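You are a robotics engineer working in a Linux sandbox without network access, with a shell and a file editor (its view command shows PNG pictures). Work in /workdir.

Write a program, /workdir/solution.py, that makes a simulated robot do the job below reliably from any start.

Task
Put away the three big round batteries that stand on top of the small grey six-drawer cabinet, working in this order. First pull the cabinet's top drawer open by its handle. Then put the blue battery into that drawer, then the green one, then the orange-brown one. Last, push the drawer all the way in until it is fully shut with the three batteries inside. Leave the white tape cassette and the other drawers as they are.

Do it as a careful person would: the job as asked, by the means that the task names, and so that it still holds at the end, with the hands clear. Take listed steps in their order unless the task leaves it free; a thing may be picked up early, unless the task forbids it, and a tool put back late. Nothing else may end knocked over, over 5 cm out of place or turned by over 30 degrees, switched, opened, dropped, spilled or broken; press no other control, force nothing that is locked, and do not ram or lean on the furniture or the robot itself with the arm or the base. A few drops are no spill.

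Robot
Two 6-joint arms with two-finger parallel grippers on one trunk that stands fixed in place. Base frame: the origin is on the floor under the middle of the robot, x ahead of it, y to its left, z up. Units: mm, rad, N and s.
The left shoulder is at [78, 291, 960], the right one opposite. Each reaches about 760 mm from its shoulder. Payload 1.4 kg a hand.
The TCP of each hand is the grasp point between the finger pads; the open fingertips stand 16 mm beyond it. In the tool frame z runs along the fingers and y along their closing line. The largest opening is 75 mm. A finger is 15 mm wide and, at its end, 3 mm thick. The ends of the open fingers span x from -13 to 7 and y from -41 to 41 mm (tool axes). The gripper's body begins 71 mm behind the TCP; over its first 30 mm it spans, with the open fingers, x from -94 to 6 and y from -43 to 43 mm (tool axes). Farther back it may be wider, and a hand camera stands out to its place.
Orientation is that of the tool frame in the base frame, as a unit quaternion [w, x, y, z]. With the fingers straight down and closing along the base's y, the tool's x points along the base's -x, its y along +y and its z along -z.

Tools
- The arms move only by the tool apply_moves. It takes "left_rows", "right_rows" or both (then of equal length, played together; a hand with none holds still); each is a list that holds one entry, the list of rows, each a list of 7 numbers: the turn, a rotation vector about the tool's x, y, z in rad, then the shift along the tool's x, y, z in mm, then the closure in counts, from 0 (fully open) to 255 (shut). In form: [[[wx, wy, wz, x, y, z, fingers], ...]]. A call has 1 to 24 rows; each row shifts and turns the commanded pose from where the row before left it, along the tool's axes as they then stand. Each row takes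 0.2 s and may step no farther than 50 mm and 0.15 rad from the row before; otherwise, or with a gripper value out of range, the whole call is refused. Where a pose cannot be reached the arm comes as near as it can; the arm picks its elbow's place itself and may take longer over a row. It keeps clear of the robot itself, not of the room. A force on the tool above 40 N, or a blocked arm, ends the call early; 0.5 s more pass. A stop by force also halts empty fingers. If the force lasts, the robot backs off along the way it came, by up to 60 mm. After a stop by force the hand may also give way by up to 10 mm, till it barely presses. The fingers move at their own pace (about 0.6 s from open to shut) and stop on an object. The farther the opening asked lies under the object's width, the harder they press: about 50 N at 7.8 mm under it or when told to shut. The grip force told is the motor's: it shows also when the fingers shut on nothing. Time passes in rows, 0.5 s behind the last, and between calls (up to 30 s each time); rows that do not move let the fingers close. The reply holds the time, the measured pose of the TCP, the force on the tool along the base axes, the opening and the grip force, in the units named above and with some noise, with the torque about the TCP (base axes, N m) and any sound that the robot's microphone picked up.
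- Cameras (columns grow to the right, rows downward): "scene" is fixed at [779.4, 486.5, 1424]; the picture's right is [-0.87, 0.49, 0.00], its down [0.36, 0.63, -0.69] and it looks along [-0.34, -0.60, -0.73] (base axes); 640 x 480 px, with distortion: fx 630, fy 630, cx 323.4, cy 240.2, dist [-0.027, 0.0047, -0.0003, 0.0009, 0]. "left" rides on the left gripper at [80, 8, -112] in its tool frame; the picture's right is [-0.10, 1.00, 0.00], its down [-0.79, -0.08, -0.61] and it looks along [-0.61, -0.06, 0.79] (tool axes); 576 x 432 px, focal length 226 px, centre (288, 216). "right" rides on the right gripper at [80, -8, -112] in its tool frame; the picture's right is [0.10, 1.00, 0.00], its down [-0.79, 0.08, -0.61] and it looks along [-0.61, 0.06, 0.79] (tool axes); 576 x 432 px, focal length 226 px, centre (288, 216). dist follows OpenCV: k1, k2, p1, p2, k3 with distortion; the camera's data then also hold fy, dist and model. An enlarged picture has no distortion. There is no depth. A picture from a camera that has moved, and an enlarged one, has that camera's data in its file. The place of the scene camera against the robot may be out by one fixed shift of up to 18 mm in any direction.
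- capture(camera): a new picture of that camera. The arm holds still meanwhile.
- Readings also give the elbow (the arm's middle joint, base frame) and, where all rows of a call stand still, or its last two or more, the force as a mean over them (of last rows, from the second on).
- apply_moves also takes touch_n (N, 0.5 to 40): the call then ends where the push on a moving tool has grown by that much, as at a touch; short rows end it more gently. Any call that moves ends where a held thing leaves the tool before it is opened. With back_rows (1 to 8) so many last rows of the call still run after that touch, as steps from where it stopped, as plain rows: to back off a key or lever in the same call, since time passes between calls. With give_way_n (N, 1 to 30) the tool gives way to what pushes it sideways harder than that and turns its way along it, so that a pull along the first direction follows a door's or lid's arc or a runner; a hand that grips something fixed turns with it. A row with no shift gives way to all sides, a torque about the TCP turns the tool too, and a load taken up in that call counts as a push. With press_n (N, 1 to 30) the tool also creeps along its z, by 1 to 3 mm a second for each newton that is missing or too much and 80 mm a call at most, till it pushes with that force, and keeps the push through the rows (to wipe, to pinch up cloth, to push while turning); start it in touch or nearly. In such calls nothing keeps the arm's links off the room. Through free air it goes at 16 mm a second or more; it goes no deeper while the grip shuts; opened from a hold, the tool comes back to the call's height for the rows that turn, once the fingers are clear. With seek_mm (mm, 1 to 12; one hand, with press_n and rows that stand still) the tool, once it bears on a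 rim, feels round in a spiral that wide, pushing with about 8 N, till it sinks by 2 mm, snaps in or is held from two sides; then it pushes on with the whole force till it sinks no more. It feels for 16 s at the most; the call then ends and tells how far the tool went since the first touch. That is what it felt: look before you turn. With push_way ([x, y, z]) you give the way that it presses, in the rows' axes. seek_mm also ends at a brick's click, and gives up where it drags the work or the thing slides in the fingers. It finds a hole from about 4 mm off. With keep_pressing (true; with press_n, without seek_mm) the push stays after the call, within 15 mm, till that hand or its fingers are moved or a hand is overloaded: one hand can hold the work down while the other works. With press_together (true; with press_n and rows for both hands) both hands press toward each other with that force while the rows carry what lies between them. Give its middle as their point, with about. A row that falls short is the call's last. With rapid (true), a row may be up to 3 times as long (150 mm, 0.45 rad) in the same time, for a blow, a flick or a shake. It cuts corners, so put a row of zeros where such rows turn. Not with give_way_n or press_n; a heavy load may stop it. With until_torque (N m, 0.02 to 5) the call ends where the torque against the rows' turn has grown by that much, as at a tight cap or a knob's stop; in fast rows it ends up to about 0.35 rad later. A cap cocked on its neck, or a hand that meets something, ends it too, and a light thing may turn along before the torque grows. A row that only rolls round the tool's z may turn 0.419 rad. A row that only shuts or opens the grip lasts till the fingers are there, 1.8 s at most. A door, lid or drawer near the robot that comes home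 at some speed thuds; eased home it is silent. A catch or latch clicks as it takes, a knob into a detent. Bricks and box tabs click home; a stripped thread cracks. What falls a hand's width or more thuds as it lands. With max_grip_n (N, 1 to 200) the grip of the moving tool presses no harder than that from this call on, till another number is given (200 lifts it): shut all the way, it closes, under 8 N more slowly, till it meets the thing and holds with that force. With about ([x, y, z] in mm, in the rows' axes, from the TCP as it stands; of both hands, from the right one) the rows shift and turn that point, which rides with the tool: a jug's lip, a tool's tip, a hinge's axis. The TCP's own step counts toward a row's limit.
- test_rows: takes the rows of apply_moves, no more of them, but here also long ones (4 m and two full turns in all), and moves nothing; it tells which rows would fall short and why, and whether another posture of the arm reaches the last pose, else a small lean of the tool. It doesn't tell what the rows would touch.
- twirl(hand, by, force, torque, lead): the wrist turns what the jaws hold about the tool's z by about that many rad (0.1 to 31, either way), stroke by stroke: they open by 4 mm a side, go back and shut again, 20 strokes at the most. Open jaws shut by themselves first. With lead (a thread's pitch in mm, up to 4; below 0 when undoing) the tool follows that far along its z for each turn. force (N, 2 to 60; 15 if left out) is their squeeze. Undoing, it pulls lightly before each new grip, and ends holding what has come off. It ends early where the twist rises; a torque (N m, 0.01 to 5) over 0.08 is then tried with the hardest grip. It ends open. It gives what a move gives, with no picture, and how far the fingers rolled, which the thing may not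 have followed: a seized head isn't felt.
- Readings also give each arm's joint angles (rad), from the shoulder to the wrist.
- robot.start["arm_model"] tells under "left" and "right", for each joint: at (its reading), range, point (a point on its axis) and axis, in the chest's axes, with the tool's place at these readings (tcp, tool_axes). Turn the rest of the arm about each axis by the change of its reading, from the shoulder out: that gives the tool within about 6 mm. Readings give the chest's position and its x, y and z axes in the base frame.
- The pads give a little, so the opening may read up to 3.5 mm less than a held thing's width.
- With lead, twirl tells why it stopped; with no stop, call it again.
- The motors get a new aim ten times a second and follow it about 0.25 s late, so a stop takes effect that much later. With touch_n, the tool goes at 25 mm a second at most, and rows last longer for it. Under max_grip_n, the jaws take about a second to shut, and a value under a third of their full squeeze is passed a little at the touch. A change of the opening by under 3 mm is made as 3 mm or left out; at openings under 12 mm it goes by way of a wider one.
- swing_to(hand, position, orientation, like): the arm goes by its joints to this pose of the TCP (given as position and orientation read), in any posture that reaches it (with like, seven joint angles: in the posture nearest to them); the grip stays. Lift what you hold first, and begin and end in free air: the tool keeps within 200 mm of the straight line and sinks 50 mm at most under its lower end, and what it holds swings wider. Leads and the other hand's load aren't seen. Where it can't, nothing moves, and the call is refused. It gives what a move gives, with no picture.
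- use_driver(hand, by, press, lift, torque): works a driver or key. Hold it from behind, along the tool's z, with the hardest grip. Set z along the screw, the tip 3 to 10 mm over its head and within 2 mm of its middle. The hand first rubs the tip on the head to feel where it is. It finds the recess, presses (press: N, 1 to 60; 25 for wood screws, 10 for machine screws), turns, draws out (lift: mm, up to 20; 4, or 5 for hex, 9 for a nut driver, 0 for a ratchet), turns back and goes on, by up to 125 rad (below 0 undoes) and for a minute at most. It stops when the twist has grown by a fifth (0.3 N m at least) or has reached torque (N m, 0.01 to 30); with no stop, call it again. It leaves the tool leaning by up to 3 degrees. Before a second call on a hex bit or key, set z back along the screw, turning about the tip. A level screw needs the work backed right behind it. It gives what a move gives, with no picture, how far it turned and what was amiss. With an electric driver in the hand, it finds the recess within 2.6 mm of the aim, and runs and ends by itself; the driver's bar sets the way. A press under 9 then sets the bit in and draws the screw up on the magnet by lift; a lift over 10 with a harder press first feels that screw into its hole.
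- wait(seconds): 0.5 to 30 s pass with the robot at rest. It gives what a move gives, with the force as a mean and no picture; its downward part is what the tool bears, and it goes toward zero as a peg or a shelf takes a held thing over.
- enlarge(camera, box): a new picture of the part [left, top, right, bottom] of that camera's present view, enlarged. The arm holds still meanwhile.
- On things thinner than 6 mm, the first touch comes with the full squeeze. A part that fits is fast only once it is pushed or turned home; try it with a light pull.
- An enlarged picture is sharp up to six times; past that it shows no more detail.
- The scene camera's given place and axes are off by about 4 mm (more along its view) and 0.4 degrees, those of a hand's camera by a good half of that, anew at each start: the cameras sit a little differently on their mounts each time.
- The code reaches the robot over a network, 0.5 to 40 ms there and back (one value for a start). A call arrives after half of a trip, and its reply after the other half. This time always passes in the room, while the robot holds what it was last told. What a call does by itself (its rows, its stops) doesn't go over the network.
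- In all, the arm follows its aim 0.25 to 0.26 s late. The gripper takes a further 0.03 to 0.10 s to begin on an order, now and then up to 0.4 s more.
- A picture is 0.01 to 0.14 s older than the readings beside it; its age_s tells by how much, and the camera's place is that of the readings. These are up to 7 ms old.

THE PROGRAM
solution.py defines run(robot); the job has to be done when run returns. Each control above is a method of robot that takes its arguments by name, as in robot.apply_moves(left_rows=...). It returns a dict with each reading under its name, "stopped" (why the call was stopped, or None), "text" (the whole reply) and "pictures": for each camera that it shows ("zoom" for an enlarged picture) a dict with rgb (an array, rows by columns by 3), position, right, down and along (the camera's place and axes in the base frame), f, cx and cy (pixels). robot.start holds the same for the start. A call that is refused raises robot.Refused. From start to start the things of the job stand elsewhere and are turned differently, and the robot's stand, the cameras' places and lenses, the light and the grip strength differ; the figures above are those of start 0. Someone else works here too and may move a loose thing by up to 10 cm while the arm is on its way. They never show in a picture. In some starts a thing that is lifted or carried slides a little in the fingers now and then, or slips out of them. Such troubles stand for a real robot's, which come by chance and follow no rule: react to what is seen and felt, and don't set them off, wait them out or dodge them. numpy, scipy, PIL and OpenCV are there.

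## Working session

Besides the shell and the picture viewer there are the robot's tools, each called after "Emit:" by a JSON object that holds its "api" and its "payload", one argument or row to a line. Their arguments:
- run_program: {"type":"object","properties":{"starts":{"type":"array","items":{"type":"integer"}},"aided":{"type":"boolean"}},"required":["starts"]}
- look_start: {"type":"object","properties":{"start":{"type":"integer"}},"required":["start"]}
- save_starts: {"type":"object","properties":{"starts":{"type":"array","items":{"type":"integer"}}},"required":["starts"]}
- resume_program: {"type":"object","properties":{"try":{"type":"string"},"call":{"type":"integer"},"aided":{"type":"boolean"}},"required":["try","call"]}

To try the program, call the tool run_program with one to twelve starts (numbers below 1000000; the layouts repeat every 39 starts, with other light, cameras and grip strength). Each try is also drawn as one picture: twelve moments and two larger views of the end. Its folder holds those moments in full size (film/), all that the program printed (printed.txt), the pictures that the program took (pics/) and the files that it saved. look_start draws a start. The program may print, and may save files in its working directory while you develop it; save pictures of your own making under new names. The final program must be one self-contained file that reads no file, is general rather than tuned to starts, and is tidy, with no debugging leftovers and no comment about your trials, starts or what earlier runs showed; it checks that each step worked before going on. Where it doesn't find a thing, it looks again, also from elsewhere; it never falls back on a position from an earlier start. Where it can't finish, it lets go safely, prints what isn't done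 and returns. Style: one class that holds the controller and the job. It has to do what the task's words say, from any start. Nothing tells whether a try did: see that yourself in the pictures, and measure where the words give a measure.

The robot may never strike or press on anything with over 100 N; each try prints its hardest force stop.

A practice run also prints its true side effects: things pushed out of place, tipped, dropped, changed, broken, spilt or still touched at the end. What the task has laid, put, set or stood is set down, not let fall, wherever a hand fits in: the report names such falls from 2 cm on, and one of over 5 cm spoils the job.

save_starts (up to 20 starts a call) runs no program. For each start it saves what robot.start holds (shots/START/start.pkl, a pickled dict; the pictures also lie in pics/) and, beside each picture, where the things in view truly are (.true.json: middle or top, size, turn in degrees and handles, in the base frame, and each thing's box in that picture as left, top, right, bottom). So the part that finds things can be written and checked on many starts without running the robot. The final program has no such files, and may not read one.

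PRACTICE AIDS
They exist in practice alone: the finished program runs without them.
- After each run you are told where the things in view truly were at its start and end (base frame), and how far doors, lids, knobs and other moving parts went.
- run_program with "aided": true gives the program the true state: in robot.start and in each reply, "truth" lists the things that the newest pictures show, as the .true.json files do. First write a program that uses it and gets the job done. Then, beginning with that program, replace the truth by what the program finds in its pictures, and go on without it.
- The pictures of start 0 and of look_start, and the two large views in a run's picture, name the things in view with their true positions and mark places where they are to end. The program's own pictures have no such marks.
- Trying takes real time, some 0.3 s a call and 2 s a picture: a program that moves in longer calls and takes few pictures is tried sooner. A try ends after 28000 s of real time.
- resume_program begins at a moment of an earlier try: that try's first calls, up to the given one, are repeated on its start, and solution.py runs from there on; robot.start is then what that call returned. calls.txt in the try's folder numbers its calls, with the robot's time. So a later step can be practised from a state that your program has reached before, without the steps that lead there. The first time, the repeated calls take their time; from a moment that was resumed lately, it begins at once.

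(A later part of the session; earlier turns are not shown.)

```bash
cd /workdir && cat src/d_cells.py src/e_arm.py
```

```text
# ------------------------------------------------------------------ seeing the batteries
# A battery is a pose: the origin in the middle of its coloured band, z along its axis, away from its white end.

DIRECTIONS = np.array([[np.cos(a), np.sin(a)] for a in np.arange(32) * np.pi / 16])


def grey_of(view, camera=None):
    """The colour that grey has in this picture: that of the cabinet's top, else of the whole."""
    pixels = view["rgb"][view["free"]][::7]
    if camera is not None:
        spots = grid(np.arange(10, DEPTH, 12), np.arange(-130, 131, 12), [TOP])
        ok, row, col = in_sight(view, project(view, camera, spots))
        if ok.sum() > 150:
            pixels = view["rgb"][row[ok], col[ok]]
    shares = np.median(pixels / (pixels.sum(axis=1, keepdims=True) + 1.0), axis=0)
    return shares / shares.mean() * max(np.median(pixels), 60)


def colour_blobs(view, colour, grey, expected=None):
    """The outlines of the patches of one colour, each as the corners of its convex hull.
    Given pixels where it is expected, only the very hue that shows there counts."""
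    light = cv2.GaussianBlur(view["rgb"].astype(np.float32), (0, 0), 0.7) / grey.astype(np.float32)
    offset = (light - light.mean(axis=2, keepdims=True)) / (light.sum(axis=2, keepdims=True) + 0.1)
    wanted = np.array(colour) - 1 / 3
    amount = offset @ unit(wanted)
    mask = (amount > 0.42 * np.linalg.norm(wanted)) & (amount > 0.94 * np.linalg.norm(offset, axis=2))
    if expected is not None:
        ok, row, col = in_sight(view, expected)
        hues = offset[row, col][ok & mask[row, col]]
        if len(hues) > 30:
            mask &= offset @ unit(np.median(hues, axis=0)) > 0.985 * np.linalg.norm(offset, axis=2)
    mask = cv2.medianBlur((mask & view["free"]).astype(np.uint8), 3)
    count, labels = cv2.connectedComponents(cv2.dilate(mask, np.ones((7, 7))))
    labels *= mask
    areas = np.bincount(labels.ravel(), minlength=count)
    largest = [k for k in 1 + np.argsort(-areas[1:])[:12] if areas[k] >= 20]
    return [cv2.convexHull(cv2.findNonZero((labels == k).astype(np.uint8)))[:, 0].astype(float) for k in largest]


def blob_spot(view, camera, blob, height):
    """Where the middle of a blob lies if it is at that height, and its area there in mm2."""
    way = ray(view, camera, (blob.min(0) + blob.max(0)) / 2)
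    distance = (height - camera[2, 3]) / way[2] if abs(way[2]) > 0.02 else -1
    if distance < 30:
        return np.full(3, np.inf), 0.0
    slant = way @ camera[:3, 2]
    area = cv2.contourArea(blob.astype(np.float32)) * (distance / view["f"]) ** 2 * slant ** 3
    return camera[:3, 3] + distance * way, area


def band_points(cell, eye, rings=2):
    """Points on the side of a battery's band that faces the eye."""
    local = (eye - cell[:3, 3]) @ cell[:3, :3]
    spread = np.arccos(min(BAND_RADIUS / max(np.hypot(*local[:2]), 1e-6), 0.999))
    angles = np.arctan2(local[1], local[0]) + np.linspace(-spread, spread, 21)
    ring = BAND_RADIUS * np.c_[np.cos(angles), np.sin(angles), 0 * angles]
    return carry(cell, np.concatenate([ring + z * Z for z in np.linspace(-BAND_HALF, BAND_HALF, rings)]))


def overlap(view, camera, blob, cell, slide):
    """How well a blob covers what can be seen of a battery's band, from 0 to 1."""
    points = band_points(cell, camera[:3, 3], rings=9)
    pixels = project(view, camera, points)
    seen = in_sight(view, pixels, 0)[0] & ~hidden(camera[:3, 3], points, slide)
    if seen.mean() < 0.15:
        return 0.0
    model, blob = cv2.convexHull(pixels[seen].astype(np.float32)), cv2.convexHull(blob.astype(np.float32))
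    shared = cv2.intersectConvexConvex(model, blob)[0]
    return min(shared / (cv2.contourArea(model) + cv2.contourArea(blob) - shared + 1e-6), 1.0)


def fit_cell(view, camera, blob, cell, freedoms, slide):
    """Move a battery till its band's outline meets the blob's.

    Each row of `freedoms` is a shift and a turn by which the battery may well be off."""
    eye = camera[:3, 3]
    outline = (blob @ DIRECTIONS.T).max(0) + 0.9
    clear = in_sight(view, blob[(blob @ DIRECTIONS.T).argmax(0)] + 3 * DIRECTIONS, 0)[0]

    def moved(amounts):
        change = amounts @ freedoms
        return nudged(cell, change[:3], change[3:])

    def extents(points):
        return np.nan_to_num(project(view, camera, points) @ DIRECTIONS.T, nan=-1e3)

    def misfit(amounts, weights):
        return np.r_[(extents(band_points(moved(amounts), eye)).max(0) - outline) * weights, amounts]

    amounts = np.zeros(len(freedoms))
    for scale in (50.0, 3.0, 1.5):
        points = band_points(moved(amounts), eye)
        reached = extents(points)
        extremes = points[reached.argmax(0)]
        use = clear & in_sight(view, project(view, camera, extremes), 0)[0] & ~hidden(eye, extremes, slide)
        weights = 0.35 * use / np.hypot(1, (reached.max(0) - outline) / scale)
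        amounts = least_squares(misfit, amounts, args=(weights,), max_nfev=8).x
    return moved(amounts)


def is_standing(cell):
    return abs(cell[2, 2]) > 0.7


def white_end_back(cell, sightings, known):
    """A lying battery, turned round if its pictures (view, camera, weight) and what is known of its axis
    put the bright, white end ahead."""
    ends = cell[:3, 3] + CELL_RADIUS * Z + np.outer([1, -1], np.arange(23, 35, 2))[..., None] * cell[:3, 2]
    ahead = -0.7 * known @ cell[:3, 2]
    for view, camera, weight in sightings:
        front, back = sample(view["tone"], project(view, camera, ends))[..., 0].mean(1)
        ahead += weight * np.clip(front - back, -0.5, 0.5)
    return cell @ pose(np.zeros(3), turn(np.pi * X)) if ahead > 0 else cell


def width_across(tool, cell):
    """How wide a battery is between a tool's fingers."""
    slant = min(abs(tool[:3, 1] @ cell[:3, 2]), 1)
    return CELL_LENGTH * slant + 2 * CELL_RADIUS * np.sqrt(1 - slant ** 2)


def as_held(tool, cell):
    """A battery's pose in a tool once the fingers have shut on it, centring it and squaring it up."""
    held = inverse(tool) @ cell
    axes = pointed(held[:3, :3], unit(held[:3, 2] * (Y if abs(held[1, 2]) > 0.7 else X + Z)))
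    return pose(held[:3, 3] * (X + Z) - axes @ CELL_MIDDLE * Y, axes)


def held_width(held):
    return width_across(np.eye(4), held)


def in_drawer(cell):
    return cell[2, 3] < DRAWER_TOP


def rest_height(standing):
    """The height of the band's middle over what a battery rests on."""
    return BAND_MIDDLE if standing else CELL_RADIUS


def over(level, spot, slide, margin):
    """Whether a spot lies over the cabinet's top or over the open part of the drawer."""
    low, high, half = (0, DEPTH, HALF_WIDTH) if level == TOP else (PANEL - slide, 60, INNER_Y)
    return ((spot[..., 0] > low - margin) & (spot[..., 0] < high + margin)
            & (np.abs(spot[..., 1]) < half + margin))


def cell_guesses(view, camera, blobs, slide):
    """Batteries at rest that could explain the blobs."""
    guesses = []
    for blob, level in itertools.product(blobs, (TOP, FLOOR) if slide > 50 else (TOP,)):
        for standing in (True, False):
            spot, area = blob_spot(view, camera, blob, level + rest_height(standing))
            if not (150 < area < 3000 and over(level, spot, slide, 40)):
                continue
            freedoms = np.diag([30, 30, 1.5, 0, 0, 0.6])[[0, 1, 2] if standing else [0, 1, 2, 5]]
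            fits = [fit_cell(view, camera, blob, pose(spot, axes), freedoms, slide)
                    for axes in ([np.eye(3)] if standing else aim(np.radians([0, 45, 90, 135]), np.pi / 2))]
            match, cell = max(((overlap(view, camera, blob, c, slide), c) for c in fits), key=lambda m: m[0])
            if match > 0.55 and over(level, cell[:3, 3], slide, 3):
                guesses.append(cell)
                if match > 0.92:
                    break
    return guesses


def batteries_spot(views):
    """Roughly where the batteries stand in the base frame: the best group of patches of their colours and size."""
    found = []
    for view, (name, colour) in itertools.product(views, COLOURS.items()):
        for blob in colour_blobs(view, colour, grey_of(view)):
            spot, area = blob_spot(view, view["camera"], blob, TOP + BAND_MIDDLE)
            if 400 < area < 1800 and spot[0] > 200 and np.hypot(*spot[:2]) < 1100:
                found.append(((view["name"], name), spot))
    groups = [{key: other for key, other in sorted(found, key=lambda f: -np.linalg.norm(f[1] - spot))
               if np.linalg.norm(other - spot) < 260} for _, spot in found]
    group = max(groups, key=len, default={})
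    return np.mean(list(group.values()), axis=0) if len(group) >= 2 else None


# ------------------------------------------------------------------ the arm and the gripper

def arm_posture(shoulder, tools):
    """For tool poses in the base frame: the six joint angles, the stretch, and each joint's twist at the TCP."""
    position, axes = tools[..., :3, 3], tools[..., :3, :3]
    wrist = position - axes @ TCP_FROM_WRIST
    out = wrist - shoulder
    heading = np.arctan2(out[..., 1], out[..., 0])
    plane = turn_about(Z, heading)
    local = np.swapaxes(plane, -1, -2) @ axes
    pitch = np.arctan2(local[..., 0, 2], local[..., 2, 2]) % (2 * np.pi)
    ahead = np.hypot(out[..., 0], out[..., 1]) - SHOULDER_OUT - WRIST_LINK * np.sin(pitch)
    up = out[..., 2] - WRIST_LINK * np.cos(pitch)
    stretch = np.hypot(ahead, up)
    bend = np.arccos(np.clip((stretch ** 2 - UPPER_ARM ** 2 - FOREARM ** 2) / (2 * UPPER_ARM * FOREARM), -1, 1))
    lift = np.arctan2(ahead, up) - np.arctan2(FOREARM * np.sin(bend), UPPER_ARM + FOREARM * np.cos(bend))
    elbow = bend + FOREARM_BEND
    angles = np.stack([heading, lift, elbow, pitch - lift - elbow, np.arcsin(np.clip(-local[..., 1, 2], -1, 1)),
                       np.arctan2(local[..., 1, 0], local[..., 1, 1])], -1)

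    def in_plane(angle):
        return np.sin(angle)[..., None] * plane[..., 0] + np.cos(angle)[..., None] * Z

    upper = shoulder + SHOULDER_OUT * plane[..., 0]
    joints = [(shoulder, plane[..., 2]), (upper, plane[..., 1]), (upper + UPPER_ARM * in_plane(lift), plane[..., 1]),
              (wrist - WRIST_LINK * in_plane(pitch), plane[..., 1]), (wrist, in_plane(pitch + np.pi / 2)),
              (wrist, axes[..., 2])]
    twists = [np.concatenate([np.cross(axis, position - point), axis], -1) for point, axis in joints]
    return angles, stretch, np.stack(twists, -1)


def finger_points(opening):
    """Points on the two fingers, in the tool's frame."""
    points = []
    for z, back, thickness in ((16, -11, 3.5), (5, -18, 6.5), (-6, -27, 10), (-17, -36, 14), (-28, -45, 20),
                               (-40, -64, 28.5), (-58, -94, 28.5)):
        for x in np.linspace(7, back, 2 + (-back) // 24):
            points += [(x, opening / 2, z), (x, opening / 2 + thickness, z)]
    return np.array(points), np.array(points) * [1, -1, 1]


def gripper_balls(hand, opening):
    """Balls (x, y, z, radius) that make up the gripper with its camera, in the tool's frame."""
    housing = CAMERA_HOUSING + (8 if hand == "left" else -8) * Y
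    corners = housing + grid((-12, 12), (-12, 12), (-12, 12)) @ turn_about(Y, -0.66).T
    points = np.concatenate([*finger_points(opening), corners])
    balls = [np.c_[points, np.zeros(len(points))], [[*housing, 13]],
             grid((-2, -44, -86), np.arange(-50, 51, 20), [-68], [9]),
             grid(np.arange(0, 71, 17), [housing[1]], [-118], [8]),
             grid([-44], [0], (-100, -130, -166, -200), [33]), [[-112, 0, -166, 44]]]
    return np.concatenate(balls)


def cell_balls(cell):
    """Balls that outline a battery: along its middle, and points round both rims."""
    ring = CELL_RADIUS * np.c_[DIRECTIONS[::4], np.zeros(8)]
    low, high = -BAND_MIDDLE, CELL_LENGTH - BAND_MIDDLE
    points = np.concatenate([ring + low * Z, ring + high * Z, [(low + CELL_RADIUS) * Z, (high - CELL_RADIUS) * Z]])
    return np.c_[carry(cell, points), np.r_[np.zeros(16), CELL_RADIUS, CELL_RADIUS]]


def clearance(tools, balls, boxes, cylinders):
    """For each tool pose, the least gap between the balls and the boxes and cylinders (pose, radius, low, high)."""
    tools = tools.astype(np.float32)
    points = balls[:, :3].astype(np.float32) @ np.swapaxes(tools[..., :3, :3], -1, -2) + tools[..., None, :3, 3]

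    def gap(outside):
        return np.sqrt(sum(np.maximum(d, 0) ** 2 for d in outside)) + np.minimum(np.maximum.reduce(outside), 0)

    least = np.full(points.shape[:-1], 1e3, np.float32)
    for low, high in np.asarray(boxes, np.float32):
        outside = [np.maximum(low[i] - points[..., i], points[..., i] - high[i]) for i in range(3)]
        least = np.minimum(least, gap(outside))
    for frame, radius, low, high in cylinders:
        x, y, z = np.moveaxis((points - frame[:3, 3].astype(np.float32)) @ frame[:3, :3].astype(np.float32), -1, 0)
        least = np.minimum(least, gap([np.hypot(x, y) - radius, np.maximum(low - z, z - high)]))
    return (least - balls[:, 3]).min(-1)


def hide_gripper(view, mount, opening, border=4.0):
    """Take the gripper out of the free part of a hand camera's picture; `mount` is the camera in the tool's frame."""
    covered = np.zeros(view["free"].shape, np.uint8)
    for finger in finger_points(opening):
        for z0, z1 in itertools.pairwise(np.unique(finger[:, 2])):
            part = finger[(finger[:, 2] == z0) | (finger[:, 2] == z1)]
            cv2.fillConvexPoly(covered, cv2.convexHull(project(view, mount, part).astype(np.int32)), 1)
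    body = grid((-94, 8), (-60, 60), (-57, -125))
    cv2.fillConvexPoly(covered, cv2.convexHull(project(view, mount, body).astype(np.int32)), 1)
    view["free"] &= cv2.distanceTransform(1 - covered, cv2.DIST_L2, 3) > border * view["f"] / 140
```

```bash
cd /workdir && cat src/f_ctl.py
```

```text
class BatteryJob:
    """The robot's controller and the job. Poses are true ones in the cabinet's frame unless said otherwise."""

    # Where the parts of the calibration lie in the state: the cabinet (x, y, heading), the scene
    # camera (shift, turn), and for each arm its joints' offsets and the tool's further shift and turn.
    PARTS = {"cabinet": slice(0, 3), "scene": slice(3, 9), "left": slice(9, 21), "right": slice(21, 33)}
    SIGMAS = np.r_[60, 60, 0.12, [11] * 3, [0.006] * 3, ([0.016] * 3 + [0.036] * 3 + [4] * 3 + [0.008] * 3) * 2]
    DRIFT = {"scene": np.repeat([0.7, 0.0005], 3), "hand": np.repeat([0, 1.2, 0.006], [6, 3, 3])}

    CATCH_RANGE, OPEN_ENOUGH, WIDE_OPEN = 22.0, 120.0, 260.0
    LOOKOUT_REACH = 350.0
    RISES = (22, 40, 60, 82, 105)
    REST_ROWS = 3
    STEADY_MARGIN = 2.3
    LEAST_SLACK = 4.0
    FIRM_BITE = 9.5
    WORTH_CLEARING = 12.0
    LIGHT_GRIP = 7.0
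    WRIST_NEAREST = 250.0
    SWEEP_HEIGHT, SWEEP_GAP = 46.0, 12.0

    def __init__(self, robot):
        self.robot, self.reading = robot, robot.start
        self.command, self.opening, self.shoulder, self.limits, self.mount, self.first_twists = ({} for _ in range(6))
        chest = np.array(robot.start["chest position"])
        for hand in HANDS:
            model = robot.start["arm_model"][hand]
            self.command[hand] = self.read_pose(hand)
            self.opening[hand] = robot.start[hand + "_width"]
            self.shoulder[hand] = chest + [*model["point"][0][:2], model["point"][1][2]]
            self.first_twists[hand] = arm_posture(self.shoulder[hand], self.command[hand])[2]
            ranges = np.delete(model["range"], 2, axis=0)
            ranges[0], ranges[2, 0], ranges[4] = (-2.0, 2.0), -np.inf, ranges[4] - np.pi / 2
            self.limits[hand] = ranges.T
            self.mount[hand] = inverse(self.command[hand]) @ make_view(robot.start["pictures"][hand])["camera"]
        self.scene = make_view(robot.start["pictures"]["scene"])
        self.lens = {"scene": self.scene, **{hand: make_view(robot.start["pictures"][hand]) for hand in HANDS}}
        self.state, self.covariance = np.zeros(len(self.SIGMAS)), np.diag(self.SIGMAS ** 2)
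        self.slide, self.cells, self.cassette = 0.0, {}, None
        self.sighted = dict.fromkeys(HANDS, np.zeros(3))
        self.hold, self.grey, self.misses, self.moved, self.stowed = None, {}, [], [], []

    # -------------------------------------------------------------- readings and their correction

    def read_pose(self, hand):
        """The tool's pose as the motors tell it, in the base frame."""
        w, x, y, z = self.reading[hand + "_orientation"]
        return pose(self.reading[hand + "_position"], Rotation.from_quat([x, y, z, w]).as_matrix())

    def width(self, hand):
        return self.reading[hand + "_width"]

    def cabinet(self, state=None):
        x, y, heading = (self.state if state is None else state)[self.PARTS["cabinet"]]
        return pose([x, y, 0], turn_about(Z, heading))

    def reading_error(self, hand, read, state):
        """The shift and the turn from tool poses as read to the true ones; the shift grows from the first pose on."""
        offsets = state[self.PARTS[hand]]
        twist = arm_posture(self.shoulder[hand], read)[2] @ offsets[:6]
        shift = twist[..., :3] - self.first_twists[hand][:3] @ offsets[:6] + offsets[6:9] + self.sighted[hand]
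        return shift, twist[..., 3:] + read[..., :3, :3] @ offsets[9:]

    def true_pose(self, hand, read=None, state=None):
        read = self.read_pose(hand) if read is None else read
        state = self.state if state is None else state
        return inverse(self.cabinet(state)) @ nudged(read, *self.reading_error(hand, read, state))

    def as_read(self, hand, tools):
        """What the motors would tell with the tool at these poses."""
        read = true = self.cabinet() @ tools
        for _ in range(2):
            shift, rotvec = self.reading_error(hand, read, self.state)
            read = nudged(true, -shift, -rotvec)
        return read

    def stretch_limit(self, hand, tools):
        """How near its full stretch the arm stays steady round these poses (mm): how much farther out
        than they it can go, and the margin that is left there as read."""
        read, true = (FULL_STRETCH - arm_posture(self.shoulder[hand], poses)[1]
                      for poses in (self.as_read(hand, tools), self.cabinet() @ tools))
        least = np.maximum(np.abs(read - true) / 2 + 0.8, self.STEADY_MARGIN)
        left = least * (1 - (read - true) / (2 * least + 1.3)) ** 2
        return true - left, least

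    def room(self, hand, tools):
        """How far these poses leave the joints from their ends (rad) and the arm from its reach (mm)."""
        angles = arm_posture(self.shoulder[hand], self.as_read(hand, tools))[0]
        low, high = self.limits[hand]
        return np.minimum(angles - low, high - angles).min(-1), self.stretch_limit(hand, tools)[0]

    def turning(self, hand, tools):
        """About how far a hand has to turn to these poses (rad)."""
        return np.linalg.norm((tools - self.true_pose(hand))[..., :3, :3], axis=(-2, -1)) / np.sqrt(2)

    def shoulder_at(self, hand):
        return carry(inverse(self.cabinet()), self.shoulder[hand])

    def heading_to(self, hand, points):
        out = points - self.shoulder_at(hand)
        return np.arctan2(out[..., 1], out[..., 0])

    # -------------------------------------------------------------- moving

    def rows_for(self, hand, path):
        """The rows that take the command through poses as read."""
        closure = round(255 * (1 - self.opening[hand] / FULL_OPENING))
        steps = [inverse(a) @ b for a, b in zip([self.command[hand], *path], path)]
        return [[*rotvec_of(step[:3, :3]).tolist(), *step[:3, 3].tolist(), closure] for step in steps]

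    def within_reach(self, hand, read, margin):
        """Poses as read, drawn back on the level as far as it takes to leave that margin from full stretch."""
        for _ in range(4):
            excess = np.maximum(arm_posture(self.shoulder[hand], read)[1] - FULL_STRETCH + margin, 0)
            read = nudged(read, -excess[..., None] * unit((read[..., :3, 3] - self.shoulder[hand]) * [1, 1, 0]))
        return read

    def eased(self, hand, path):
        """A path with its rows halved wherever a stretched arm's elbow would turn so fast that the hand sways."""
        for _ in range(5):
            bend = arm_posture(self.shoulder[hand], np.array(path))[0][:, 2] - FOREARM_BEND
            for i in np.flatnonzero(np.abs(np.diff(np.log(bend + 0.2))) > 0.1)[::-1]:
                path.insert(i + 1, halfway(path[i], path[i + 1]))
        return path

    def leading(self, hand, corners, step):
        """Commands that run ahead of a path by as much as the joints' friction will hold the tool back."""
        path = np.array([self.read_pose(hand), *along_path([self.read_pose(hand), *corners], step)])
        angles, _, twists = arm_posture(self.shoulder[hand], path)
        lead = (twists[1:] @ (FRICTION_LAG * np.tanh(np.diff(angles, axis=0) / 0.004))[..., None])[..., 0]
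        return nudged(path[1:], lead[:, :3], lead[:, 3:])

    def play(self, hand, corners, step=48.0, margin=STEADY_MARGIN, **options):
        """Take the command through poses as read and let the arm come to rest. Returns why it ended early, if so."""
        corners = self.within_reach(hand, np.array(corners), margin) if len(corners) else [self.command[hand]]
        path = along_path([self.command[hand], *corners], step, 0.145)
        path = self.eased(hand, [self.command[hand], *path])[1:] + [path[-1]] * self.REST_ROWS
        for first in range(0, len(path), 24):
            part = path[first:first + 24]
            self.reading = self.robot.apply_moves(**{hand + "_rows": [self.rows_for(hand, part)]}, **options)
            short = [text for key, text in self.reading.items() if "out of reach" in key]
            if self.reading["stopped"] or short:
                trouble = self.reading["stopped"] or short[0]
                self.command[hand] = self.read_pose(hand)
                if not self.reading["stopped"]:
                    self.hold_here(hand)
                return trouble
            self.command[hand] = part[-1]
        return None

    def hold_here(self, hand):
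        """Set the command to the pose as read; where a row has fallen short, it isn't known."""
        with contextlib.suppress(self.robot.Refused):
            self.reading = self.robot.swing_to(
                hand=hand, position=list(self.reading[hand + "_position"]),
                orientation=list(self.reading[hand + "_orientation"]), like=list(self.reading[hand + "_joint angles"]))

    def move(self, hand, corners, step=38.0):
        trouble = self.play(hand, self.leading(hand, self.as_read(hand, np.array(corners)), step))
        if trouble:
            raise InterruptedError(f"the {hand} arm was stopped: {trouble}")

    def shift(self, hand, by, step=20.0, margin=STEADY_MARGIN):
        """Shift the command, so that what it already makes up for stays made up for."""
        return self.play(hand, [nudged(self.command[hand], self.cabinet()[:3, :3] @ by)], step, margin)

    def swing(self, hand, joint, aside, rise, margin):
        """Move the TCP to the left and up by the first joint and one more, leaving the elbow at rest."""
        path, count = [self.command[hand]], int(np.hypot(aside, rise) // 4) + 1
        for _ in range(count):
            twists = arm_posture(self.shoulder[hand], path[-1])[2][:, [0, joint]]
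            angles = np.linalg.solve([unit(twists[:3, 0]) @ twists[:3], twists[2]], [aside / count, rise / count])
            path.append(nudged(path[-1], *np.split(twists @ angles, 2)))
        self.play(hand, path[1:], margin=margin)

    def take_up_play(self, hand, margin):
        """Raise the shoulder's command till the arm just follows; else the hand would dip as the elbow bends."""
        height = self.read_pose(hand)[2, 3]
        for _ in range(12):
            self.swing(hand, SHOULDER, 0, 3.9, margin)
            if self.read_pose(hand)[2, 3] > height + 1.5:
                break

    def settle(self, hand, target, tolerance=1.5, tries=6):
        """Make up for the joints' friction until the tool is at the target."""
        goal = self.as_read(hand, target)
        for _ in range(tries):
            miss = difference(goal, self.read_pose(hand))
            command = nudged(self.command[hand], miss[:3], 0.5 * miss[3:])
            if np.linalg.norm(miss[:3]) < tolerance or np.linalg.norm(command[:3, 3] - goal[:3, 3]) > 22:
                break
            self.play(hand, [command])
        return np.linalg.norm(difference(goal, self.read_pose(hand))[:3])

    def grip(self, hand, opening, force=200.0):
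        """Open or shut the fingers and wait for them."""
        self.opening[hand] = opening
        self.play(hand, [], max_grip_n=force)
        return self.width(hand)

    def first_short_row(self, hand, corners):
        """The index of the first of these poses that the robot says it cannot get to, else their number."""
        reply = self.robot.test_rows(**{hand + "_rows": [self.rows_for(hand, self.as_read(hand, np.array(corners)))]})
        short = [text for key, text in reply.items() if "fall short" in key and "row" in str(text)]
        return int(re.search(r"\d+", short[0]).group()) - 1 if short else len(corners)

    def can_pass(self, hand, corners):
        return self.first_short_row(hand, corners) == len(corners)

    # -------------------------------------------------------------- seeing

    def camera_of(self, view, state=None):
        state = self.state if state is None else state
        if view["name"] == "scene":
            offsets = state[self.PARTS["scene"]]
            return inverse(self.cabinet(state)) @ nudged(view["camera"], offsets[:3], offsets[3:])
        mount = self.mount[view["name"]]
        return self.true_pose(view["name"], view["camera"] @ inverse(mount), state) @ mount

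    def picture(self, name, around=None, size=None):
        """A new picture, enlarged to about `size` mm around a point of the cabinet's frame if one is given."""
        box = None
        if around is not None:
            lens = self.lens[name]
            camera = self.camera_of(lens) if name == "scene" else self.true_pose(name) @ self.mount[name]
            frame = np.array(lens["free"].shape[::-1])
            part = size * lens["f"] / np.linalg.norm(around - camera[:3, 3]) / frame[0]
            half = np.clip(part, 0.2, 1) * frame / 2
            middle = np.clip(project(lens, camera, around), half, frame - half)
            if part < 0.9 and np.isfinite(middle).all():
                box = [int(v) for v in (*(middle - half), *(middle + half))]
        reply = self.robot.enlarge(camera=name, box=box) if box else self.robot.capture(camera=name)
        view = make_view(reply["pictures"]["zoom" if box else name], name)
        if name != "scene":
            hide_gripper(view, self.mount[name], self.width(name))
        return view

    def calibrate(self, view, start=None):
        """Correct the state by where the cabinet's edges lie in a picture. Returns their support, 0 if too weak."""
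        name, part = view["name"], self.PARTS[view["name"]]
        self.sighted[name], covariance = np.zeros(3), self.covariance.copy()
        covariance[part, part] += np.diag(self.DRIFT["scene" if name == "scene" else "hand"] ** 2)
        expected = self.camera_of(view)
        slopes = np.zeros((6, len(self.state)))
        for i in np.r_[self.PARTS["cabinet"], part]:
            probe = 0.01 * self.SIGMAS[i]
            slopes[:, i] = difference(self.camera_of(view, self.state + probe * np.eye(len(self.state))[i]),
                                      expected) / probe
        spread = slopes @ covariance @ slopes.T
        if start is None:
            camera, support, share, information = track_camera(view, expected, self.slide, spread)
        else:
            pieces = edge_pieces(start[:3, 3], self.slide)
            camera, support, share, information = refine_camera(view, start, pieces, expected, np.linalg.inv(spread))
        if support < 15 or share < 0.5:
            return 0.0
        gain = covariance @ slopes.T @ np.linalg.inv(spread)
        for _ in range(2):
            self.state = self.state + gain @ difference(camera, self.camera_of(view))
        self.covariance = covariance + gain @ (np.linalg.inv(information) - spread) @ gain.T
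        return support

    def look(self, name, around=None, size=None):
        view = self.picture(name, around, size)
        view["support"] = self.calibrate(view)
        return view

    def look_round(self):
        """Pictures of the cabinet's top and the drawer by all cameras."""
        middle = np.array([(DEPTH - self.slide) / 2, 0, TOP])
        return [self.look(name, middle, 650 + self.slide) for name in ("scene", *HANDS)]

    def hide_others(self, view, camera, name, blobs, within=np.inf):
        """The picture with the other batteries not free round the blobs of this one, since they may hide a part."""
        covered = np.zeros(view["free"].shape, np.uint8)
        ring = (CELL_RADIUS + 3) * np.c_[DIRECTIONS, np.zeros(len(DIRECTIONS))]
        rims = np.concatenate([ring + z * Z for z in np.linspace(-BAND_MIDDLE, CELL_LENGTH - BAND_MIDDLE + 3, 8)])
        for other, cell in self.cells.items():
            pixels = project(view, camera, carry(cell, rims))
            pixels = pixels[np.isfinite(pixels).all(1)]
            if other != name and len(pixels) > 2 and np.linalg.norm((cell - camera)[:3, 3]) < within:
                cv2.fillConvexPoly(covered, cv2.convexHull(pixels.astype(np.int32)), 1)
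        for blob in blobs:
            cv2.fillConvexPoly(covered, blob.astype(np.int32), 0)
        return dict(view, free=view["free"] & (covered == 0))

    def best_cell(self, name, views):
        """The battery at rest that best explains all the pictures, or None. A new place takes more evidence."""
        seen = []
        for view in views:
            camera = self.camera_of(view)
            blobs = colour_blobs(view, COLOURS[name], grey_of(view, camera))
            seen.append((self.hide_others(view, camera, name, blobs), camera, blobs))
        best, most = None, 0.6
        for view, camera, blobs in seen:
            for cell in cell_guesses(view, camera, blobs, self.slide):
                sightings = [(v, c, max((overlap(v, c, blob, cell, self.slide) for blob in b), default=0))
                             for v, c, b in seen]
                known = np.zeros(3) if self.is_news(name, cell, 20) else self.cells[name][:3, 2]
                score = sum(match for _, _, match in sightings) * (1.0 if is_standing(cell) else 0.93)
                score -= 0.0 if known.any() else 0.22
                if score > most:
                    best, most = cell if is_standing(cell) else white_end_back(cell, sightings, known), score
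        return best

    def is_news(self, name, cell, distance):
        """Whether a battery wasn't known to be within that distance of there."""
        return name not in self.cells or np.linalg.norm((cell - self.cells[name])[:3, 3]) > distance

    def note_things(self, views):
        """Note where the batteries and the cassette are. Returns the names of the batteries seen."""
        at_rest = [name for name in COLOURS if not (self.hold and self.hold.name == name)]
        for _ in range(2):
            found = {name: cell for name in at_rest if (cell := self.best_cell(name, views)) is not None}
            changed = any(self.is_news(name, cell, 5) for name, cell in found.items())
            self.cells.update(found)
            if not changed:
                break
        labels = []
        for view in views:
            camera = self.camera_of(view)
            for blob in colour_blobs(view, CASSETTE_LABEL, grey_of(view, camera)):
                spot, area = blob_spot(view, camera, blob, TOP + CASSETTE_HEIGHT)
                if 500 < area < 5000 and over(TOP, spot, 0, 0):
                    labels.append((cv2.contourArea(blob.astype(np.float32)), spot))
        if labels:
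            self.cassette = max(labels, key=lambda label: label[0])[1]
        return set(found)

    def measure_slide(self, views):
        """How far the pictures show the drawer drawn out, by the dark gap behind its front; None if there is none."""
        cameras = [self.camera_of(view) for view in views]
        slides = np.arange(PANEL + 8, 330)
        steps = [np.mean([step_across(v, c, PANEL - slide) for v, c in zip(views, cameras)]) for slide in slides]
        return float(slides[np.argmax(steps)]) if max(steps) > 0.4 else None
```

```bash
cd /workdir && cat src/g_plan.py
```

```text
    # -------------------------------------------------------------- planning

    def cylinders(self, *without):
        """The loose things, as `clearance` takes them."""
        things = [(cell, CELL_RADIUS, -BAND_MIDDLE - (0 if is_standing(cell) else 1),
                   CELL_LENGTH - BAND_MIDDLE + (1 if is_standing(cell) else 14))
                  for name, cell in self.cells.items() if name not in without]
        if self.cassette is not None:
            things.append((pose(self.cassette, np.eye(3)), CASSETTE_RADIUS, -CASSETTE_HEIGHT, 0))
        return things

    def boxes(self):
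        """The cabinet, the drawer and its handle."""
        handle = [(-self.slide - HANDLE_OUT - BAR / 2, -62, HANDLE_Z - 9), (-self.slide, 62, HANDLE_Z + 9)]
        return np.concatenate([cabinet_boxes(self.slide), [handle]])

    def route(self, hand, start, goal, balls, name):
        """Corners of a way up, across and down for a held battery: the lowest one that is clear and within reach,
        if possible with the cabinet's top or the drawer under it all along."""
        level, ways = max(start[2, 3], goal[2, 3]), []
        across = unit(np.cross(Z, goal[:3, 3] - start[:3, 3]))
        for rise, aside in itertools.product(self.RISES, (0, 50, -50, 100, -100)):
            a, b = (nudged(end, (level + rise - end[2, 3]) * Z) for end in (start, goal))
            corners = [a, nudged(halfway(a, b), aside * across), b]
            path = along_path([a, *corners], 12)
            overhang = np.max(np.abs(path[:, 1, 3]) - np.where(path[:, 0, 3] < 10, INNER_Y - 22, HALF_WIDTH - 10))
            ways.append((rise + 0.1 * abs(aside) + max(overhang, 0), corners, path))
        for _, corners, path in sorted(ways, key=lambda way: way[0]):
            joints, stretch = self.room(hand, path)
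            if (joints.min() > 0.03 and stretch.min() > 1
                    and clearance(path, balls, self.boxes(), self.cylinders(name)).min() > self.RISES[0] - 6):
                return [*corners, goal]
        return None

    def grasp_choices(self, hand, cell):
        """Tool poses that would take a battery, with how well the fingers get round it (mm past its widest part)."""
        headings = self.heading_to(hand, cell[:3, 3]) + np.radians([-4, 4, *np.arange(-70, 71, 10)])
        if is_standing(cell):
            kinds = [(tilt, 16, 15) for tilt in (10, 18, 25, 32, 38, 44, 49, 54, 59)]
            kinds += [(tilt, 10, 12) for tilt in (54, 59, 63)]
            headings, tilts, bites, depths = np.array([(heading, *kind) for heading in headings for kind in kinds]).T
            spots, past = cell[:3, 3] + (CELL_LENGTH - BAND_MIDDLE - depths[:, None]) * Z, bites
        else:
            headings = np.r_[headings, np.arctan2(cell[1, 2], cell[0, 2]) + np.arange(4) * np.pi / 2]
            headings, tilts, nearer = grid(headings, (-20, -5, 10, 20, 30, 38, 44, 49, 54, 57, 62, 68), (0, 12, 24)).T
            along = turn_about(Z, headings)[..., 0] @ cell[:3, 2]
            spots = carry(cell, CELL_MIDDLE - (nearer * along)[:, None] * Z)
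            past = np.interp(np.abs(tilts), [0, 40], [9, 5]) - 0.4 * nearer * (np.abs(along) < 0.5)
            bites = 16 - 0.25 * nearer
        axes = aim(headings, np.radians(tilts))
        tools = pose(spots - (FINGER_END - past[:, None]) * axes[..., 2], axes)
        keep = self.room(hand, tools)[1] > self.LEAST_SLACK
        return tools[keep], bites[keep]

    def end_choices(self, hand, cell):
        """The same for a hold on its very top, which leaves most of it standing out beyond the fingers."""
        headings, tilts = grid(np.arange(-40, 41, 10), (10, 18, 25, 29, 32, 35, 38, 44, 49, 54, 59)).T
        axes = aim(self.heading_to(hand, cell[:3, 3]) + np.radians(headings), np.radians(tilts))
        back = np.interp(tilts, [35, 60], [14, 6])[:, None]
        tools = pose(carry(cell, (CELL_LENGTH - BAND_MIDDLE - 10) * Z) - back * axes[..., 2], axes)
        keep = (self.room(hand, tools)[1] > self.LEAST_SLACK) & is_standing(cell)
        return tools[keep], np.full(keep.sum(), FINGER_END)

    def at_limit(self, hand, tools, directions):
        """Tool poses shifted along directions to the end of the arm's reach, and by how much."""
        total = 0
        for _ in range(4):
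            spare = self.stretch_limit(hand, tools)[0]
            tools, total = nudged(tools, spare[..., None] * directions), total + spare
        return tools, total

    def stretched_choices(self, hand, cell):
        """The same for the arm at the end of its reach: the farther the battery, the flatter and higher the fingers."""
        headings = self.heading_to(hand, cell[:3, 3]) + np.radians(np.arange(-15, 16, 3))
        kinds = (49, 25), (54, 24), (57, 22), (60, 19), (63, 15), (66, 11), (69, 7), (71, 4), (73, 0), (75, 2), (77, 2)
        headings, tilts, depths = np.array([(heading, *kind) for heading in headings for kind in kinds]).T
        axes = aim(headings, np.radians(tilts))
        ends = cell[:3, 3] + (TOP + CELL_LENGTH - depths[:, None] - cell[2, 3]) * Z
        tools, bites = self.at_limit(hand, pose(ends - FINGER_END * axes[..., 2], axes), unit(axes[..., 2] * [1, 1, 0]))
        keep = (bites > -12) & (bites < 18) & is_standing(cell)
        return tools[keep], np.minimum(bites, np.where(depths < 7, self.FIRM_BITE - 0.5, np.inf))[keep]

    def hand_balls(self, hand):
        """Balls for the wide open gripper and what it holds."""
        load = [cell_balls(self.hold.cell)] if self.hold else []
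        return np.concatenate([gripper_balls(hand, FULL_OPENING), *load])

    def hover_over(self, hand, grasps):
        """Poses behind and above grasps, with all of the gripper higher than the batteries."""
        balls = self.hand_balls(hand)
        lowest = (grasps[..., 2:3, :3] @ balls[:, :3].T - balls[:, 3]).min(-1) + grasps[..., 2:3, 3]
        rise = np.maximum(TOP + CELL_LENGTH + 18 - lowest, 50)
        return nudged(grasps, rise * Z - 25 * grasps[..., :3, 2] * [1, 1, 0])

    def grasp_plans(self, hand, name, by_end=False):
        """The feasible ways for a hand to take a battery, as (merit, tool pose, tilt, bite, opening)."""
        cell, plans = self.cells[name], []
        kinds = [self.end_choices] if by_end else [self.grasp_choices, self.stretched_choices]
        tools, bites = map(np.concatenate, zip(*(choices(hand, cell) for choices in kinds)))
        if not len(tools):
            return plans
        tilts = np.round(np.degrees(np.arccos(-tools[:, 2, 2])))
        widths = np.array([width_across(tool, cell) for tool in tools])
        joints, stretch = self.room(hand, tools)
        hovers = self.hover_over(hand, tools)
        joints = np.minimum(joints, self.room(hand, hovers)[0])
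        way = tools + np.array([0, 0.25, 0.5, 0.75])[:, None, None, None] * (hovers - tools)
        sight = np.c_[np.linspace(self.mount[hand][:3, 3], np.zeros(3), 8)[:6], np.zeros(6)]
        worth = 0.6 * np.clip(clearance(tools, sight, [], self.cylinders(name)), -15, 18)
        worth -= np.interp(self.turning(hand, tools), [0.15, 0.3], [0, 3])
        for missed in self.misses:
            if missed.hand == hand and np.linalg.norm((missed.tool - cell)[:3, 3]) < 50:
                worth -= 8 * (0.4 + (((tools - missed.tool)[:, :3, :3] ** 2).sum((1, 2)) < 0.06))
        for opening in (FULL_OPENING, 58.0):
            balls = gripper_balls(hand, opening)
            beside = clearance(way, balls, [], self.cylinders(name)).min(0)
            gaps = np.minimum(beside, clearance(tools, balls, self.boxes(), []) + 3)
            leeway = np.where(stretch < self.LEAST_SLACK, np.minimum(beside - 10, 10 + gaps / 3), gaps)
            merits = (worth + 1.5 * np.minimum(leeway, 16)
                      + 25 * np.minimum(joints, 0.25) - 0.12 * np.abs(tilts - 20)
                      + np.interp(stretch, [1, self.LEAST_SLACK, 20], [0, 6, 12])
                      + np.interp(bites, [-30, 7, 10, 15], [-130, 26, 32, 38])
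                      + np.interp(tools[:, 2, 3] - cell[2, 3], [12, 24], [0, -11]) + 0.15 * opening - 0.3 * widths)
            plans += [(merits[i], tools[i], tilts[i], bites[i], opening)
                      for i in np.flatnonzero((gaps > 4) & (joints > 0.06) & (opening > widths + 12))]
        return sorted(plans, key=lambda plan: -plan[0])

    def place_plans(self, hand, name, tool, held, level):
        """Where a battery, sitting as `held` in `tool`, can be set down on the drawer's floor or
        the cabinet's top, as (merit, tool pose, battery pose), best first."""
        cell = tool @ held
        standing = is_standing(cell)
        height = level + rest_height(standing)
        if level == FLOOR:
            spots = grid(np.arange(-28, PANEL - self.slide + 25, -14), np.arange(-70, 71, 14), [height])
        else:
            spots = grid(np.arange(32, 260, 20), np.arange(-100, 101, 20), [height])
        if not len(spots):
            return []
        axes = pointed(cell[:3, :3], unit(cell[:3, 2] * (Z if standing else X + Y)))
        closing = (axes @ held[:3, :3].T)[:, 1]
        turns = (self.heading_to(hand, spots)[:, None] + np.radians(np.arange(-50, 51, 10))
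                 - np.arctan2(-closing[0], closing[1]))
        cells = pose(spots[:, None], turn_about(Z, turns) @ axes).reshape(-1, 4, 4)
        tools = cells @ inverse(held)
        joints, stretch = self.room(hand, tools)
        wrists = carry(self.cabinet(), tools[:, :3, 3] - tools[:, :3, :3] @ TCP_FROM_WRIST)
        keep = (joints > 0.1) & (stretch > 6) & (wrists[:, 0] > self.WRIST_NEAREST)
        if not keep.any():
            return []
        cells, tools, joints, stretch = cells[keep], tools[keep], joints[keep], stretch[keep]
        things, balls = self.cylinders(name), gripper_balls(hand, self.release_opening(held))
        gaps = clearance(tools, balls, [], things)
        for rise, allowance in ((0, 0), (25, -6), (50, -6)) if level == FLOOR else ((0, 12),):
            gaps = np.minimum(gaps, clearance(nudged(tools, rise * Z), balls, self.boxes(), []) + allowance)
        outline = cell_balls(np.eye(4))
        beside = clearance(cells, outline, [], things)
        gaps = np.minimum(gaps, beside)
        merits = 1.5 * np.minimum(gaps, 18) + 0.2 * np.minimum(stretch, 25) + 25 * np.minimum(joints, 0.3)
        spots = cells[:, :3, 3]
        if level == FLOOR:
            walls = clearance(nudged(cells, 40 * Z), outline, self.boxes(), [])
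            gaps = np.minimum(gaps, walls)
            merits += 0.5 * np.minimum(walls, 24) + 0.03 * np.abs(spots[:, 1]) + 0.015 * spots[:, 0]
        else:
            nearest = np.min([np.linalg.norm((spots - self.shoulder_at(h))[:, :2], axis=1) for h in HANDS], axis=0)
            lanes = [(nudged(other, by * unit((self.shoulder_at(h) - other[:3, 3]) * [1, 1, 0])), *shape)
                     for other, *shape in things if not in_drawer(other) and other[2, 3] > TOP + CASSETTE_HEIGHT
                     for h in HANDS for by in (60, 120)]
            merits += 0.3 * np.minimum(beside, 70) + 0.3 * np.minimum(clearance(cells, outline, [], lanes), 50)
            merits -= 0.15 * nearest
        return [(merits[i], tools[i], cells[i]) for i in np.argsort(-merits)[:40] if gaps[i] > 7]

    def plan_pick(self, name, hands=HANDS):
        """The best way to take a battery, or None."""
        cell, plans = self.cells[name], []
        for hand in hands:
            tried = set()
            for merit, tool, tilt, bite, opening in self.grasp_plans(hand, name):
                held = as_held(tool, cell)
                kind = tilt, round(held_width(held))
                if kind in tried or len(tried) == 5:
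                    continue
                tried.add(kind)
                places = bite >= self.FIRM_BITE and self.place_plans(hand, name, tool, held, FLOOR)
                plans.append(SimpleNamespace(name=name, hand=hand, tool=tool, bite=bite, opening=opening, far=None,
                                             merit=merit + (places[0][0] if places else 20)))
        return best_of(plans)

    def spare_reach(self, spots):
        """How far the better arm's fingertips get past the middle of batteries that stand at these spots (mm)."""
        ends = spots * [1, 1, 0] + (TOP + CELL_LENGTH - 4) * Z
        axes = {hand: aim(self.heading_to(hand, spots), np.radians(71)) for hand in HANDS}
        return np.max([self.stretch_limit(hand, pose(ends - FINGER_END * a[..., 2], a))[0]
                       for hand, a in axes.items()], axis=0)

    def is_too_far(self, name):
        """Whether a battery stands beyond the fingers' reach, or so near its end that they keep missing it."""
        cell, misses = self.cells[name], sum(missed.name == name for missed in self.misses)
        return is_standing(cell) and not in_drawer(cell) and self.spare_reach(cell[:3, 3]) < (0 if misses < 3 else 12)

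    def plan_sweep(self, hand, name, borrowed, held):
        """How the side of a borrowed battery, sitting as `held` in the hand, best pushes a far one along and
        inward while the stretched arm swings about its shoulder; None if that brings it no nearer."""
        spot, shoulder = self.cells[name][:3, 3], self.shoulder_at(hand)
        out = (spot - shoulder) * [1, 1, 0]
        headings, tilts, rolls, sides = grid(np.arange(-24, 25, 3), (66, 71, 76), np.arange(-105, 106, 15), (-1, 1)).T
        axes = aim(self.heading_to(hand, spot) + np.radians(headings), np.radians(tilts))
        axes = axes @ turn_about(Z, np.radians(rolls))
        ahead = -axes @ held[:3, 2]
        normals = sides[:, None] * unit(np.cross(Z, ahead))
        beside = spot * [1, 1, 0] + (TOP + self.SWEEP_HEIGHT) * Z - 2 * CELL_RADIUS * normals
        tools, past = self.at_limit(hand, pose(beside - axes @ carry(held, -BAND_MIDDLE * Z), axes), ahead)
        past, inward = past * np.hypot(*ahead.T[:2]), -normals @ unit(out)
        keep = (past > -1) & (past < 24) & (inward > 0) & (inward < 0.5) & (self.room(hand, tools)[0] > 0.1)
        if not keep.any():
            return None
        tools, past, inward, sides = tools[keep], past[keep], inward[keep], sides[keep]
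        lengths = np.arange(-self.SWEEP_GAP, 125, self.SWEEP_GAP)[:, None]
        swings = turn_about(Z, lengths * sides / np.linalg.norm(out))
        ways = pose(shoulder - swings @ shoulder, swings) @ tools
        drawn = np.minimum(lengths * inward / 2, 32 - past)
        spots = spot - out + (swings @ unit(out)) * (np.linalg.norm(out) - drawn)[..., None]
        things, grip = self.cylinders(name, borrowed), gripper_balls(hand, 2 * CELL_RADIUS)
        gaps = np.minimum.reduce([clearance(ways, np.concatenate([grip, cell_balls(held)]), self.boxes(), things),
                                  clearance(pose(spots, np.eye(3)), cell_balls(np.eye(4)), [], things) - 8,
                                  np.where(over(TOP, spots, 0, -45), np.inf, 0)])
        gaps, gains = np.minimum.accumulate(gaps), self.spare_reach(spots) - self.spare_reach(spot)
        merits = (np.minimum(gains + self.spare_reach(spot), 18) + 1.2 * np.minimum(past, 14)
                  + 0.6 * np.minimum(gaps, 16) - 0.08 * lengths
                  - np.interp(self.turning(hand, tools), [0.15, 0.4], [0, 4]))
        merits[(gaps < 6) | (gains < 8)] = -np.inf
        step, i = np.unravel_index(np.argmax(merits), merits.shape)
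        plan = SimpleNamespace(name=name, hand=hand, tool=ways[0, i], opening=0, merit=merits[step, i],
                               length=sides[i] * (lengths[step, 0] + self.SWEEP_GAP), past=past[i])
        return plan if np.isfinite(plan.merit) else None

    def plan_borrow(self, far, name, hands=HANDS):
        """The best way to take a battery by its very end so as to sweep a far one nearer with it, or None."""
        cell, plans = self.cells[name], []
        for hand in hands:
            best = {plan[2]: plan for plan in self.grasp_plans(hand, name, by_end=True)[::-1]}
            for merit, tool, _, bite, opening in (best[tilt] for tilt in sorted(best)[:3]):
                if sweep := self.plan_sweep(hand, far, name, as_held(tool, cell)):
                    plans.append(SimpleNamespace(name=name, hand=hand, tool=tool, bite=bite, opening=opening, far=far,
                                                 past=sweep.past, merit=sweep.merit + 0.3 * merit))
        return best_of(plans)

    def plan_fetch(self, far):
        """A plan to borrow a battery for sweeping a far one nearer, or first to move one that may then serve.
        Only where none is left on the top, the last one that went into the drawer is taken out again."""
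        others = [name for name in self.cells if name not in (far, *self.stowed)]
        plan = best_of(self.plan_borrow(far, name) for name in others or self.stowed[-1:])
        if plan and plan.past > 9:
            return plan
        unmoved = [name for name in others if name not in self.moved and not self.is_too_far(name)]
        return best_of(map(self.plan_pick, unmoved)) or plan

    def ease_of_taking(self, name, without=None):
        """The merit of the best grasp of a battery, if need be with another one out of the way."""
        cells = self.cells
        self.cells = {other: cell for other, cell in cells.items() if other != without}
        merit = max((plan[0] for hand in HANDS for plan in self.grasp_plans(hand, name)), default=-200)
        self.cells = cells
        return merit

    def next_pick(self, name):
        """What to take next, and the levels that it may go to: this battery, or first one that helps
        to bring a far one within reach, or an easier one that is too much in its way."""
        for far in filter(self.is_too_far, self.cells if len(self.moved) < 6 else ()):
            if plan := self.plan_fetch(far):
                return plan, (TOP,)
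        wanted = self.ease_of_taking(name) + max(self.WORTH_CLEARING - 7 * len(self.misses), 4)
        in_the_way = [other for other, cell in self.cells.items() if other not in (name, *self.moved)
                      and not in_drawer(cell) and self.ease_of_taking(name, other) > wanted]
        plan = best_of(map(self.plan_pick, [name, *in_the_way]))
        if plan is None:
            raise InterruptedError(f"the {name} battery cannot be reached")
        return plan, (FLOOR, TOP) if plan.name == name else (TOP,)

    def release_opening(self, held):
        return min(held_width(held) + 21, FULL_OPENING)

    def handle_pose(self, slide, roll, lean):
        """The grip on the handle: one finger behind the bar, leaning away from the cabinet while that is near."""
        tilt = np.radians(np.interp(slide, [0, 20, 130], [35, 35, 10]))
        axes = aim(0, tilt) @ turn_about(Z, roll) @ turn_about(Y, lean)
        return pose([-slide - HANDLE_OUT, 0, HANDLE_Z] - 2 * axes[:, 2], axes)

    def handle_approach(self, grip):
        """From well above the handle to just before the fingers are round it."""
        if grip[0, 3] > -120:
            before = nudged(grip, -45 * unit(grip[:3, 2] - 0.3 * Z))
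            offsets = (-10, 130), (-5, 20)
        else:
            before = nudged(grip, -50 * unit(grip[:3, 2] * [0.4, 1, 1]))
            offsets = (80, 130), (2, 12)
        return [*(nudged(before, [x, 0, TOP + z - before[2, 3]]) for x, z in offsets), before]

    def plan_handle(self, slides):
        """The hand and the grip that can take the drawer farthest through these slides and get away from it,
        as (hand, roll, lean, how many of the slides), or None."""
        ranked = []
        for hand, roll, lean in itertools.product(HANDS, np.radians([-90, 90]), np.radians([0, -12, 12, -24, 24])):
            grips = [self.handle_pose(slide, roll, lean) for slide in slides]
            ways = np.array([[*self.handle_approach(grip), grip] for grip in grips])
            joints, stretch = (room.min(1) for room in self.room(hand, ways))
            fine = np.cumprod((joints > 0.12) & (stretch > 8)).sum()
            if fine > 1:
                merit = min(joints[:fine].min(), 0.3) + min(stretch[:fine].min(), 30) / 100 - 0.3 * abs(lean)
                ranked.append((merit, hand, roll, lean, ways[:fine]))
        best, most = None, 1
        for _, hand, roll, lean, ways in sorted(ranked, key=lambda plan: -plan[0]):
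            count = len(ways)
            if count > most:
                count = self.first_short_row(hand, [*ways[0, :3], *ways[:, 3]]) - 3
            while count > most and not self.can_pass(hand, along_path(ways[count - 1], 25)):
                count -= 1
            if count > most:
                best, most = (hand, roll, lean, count), count
        return best
```

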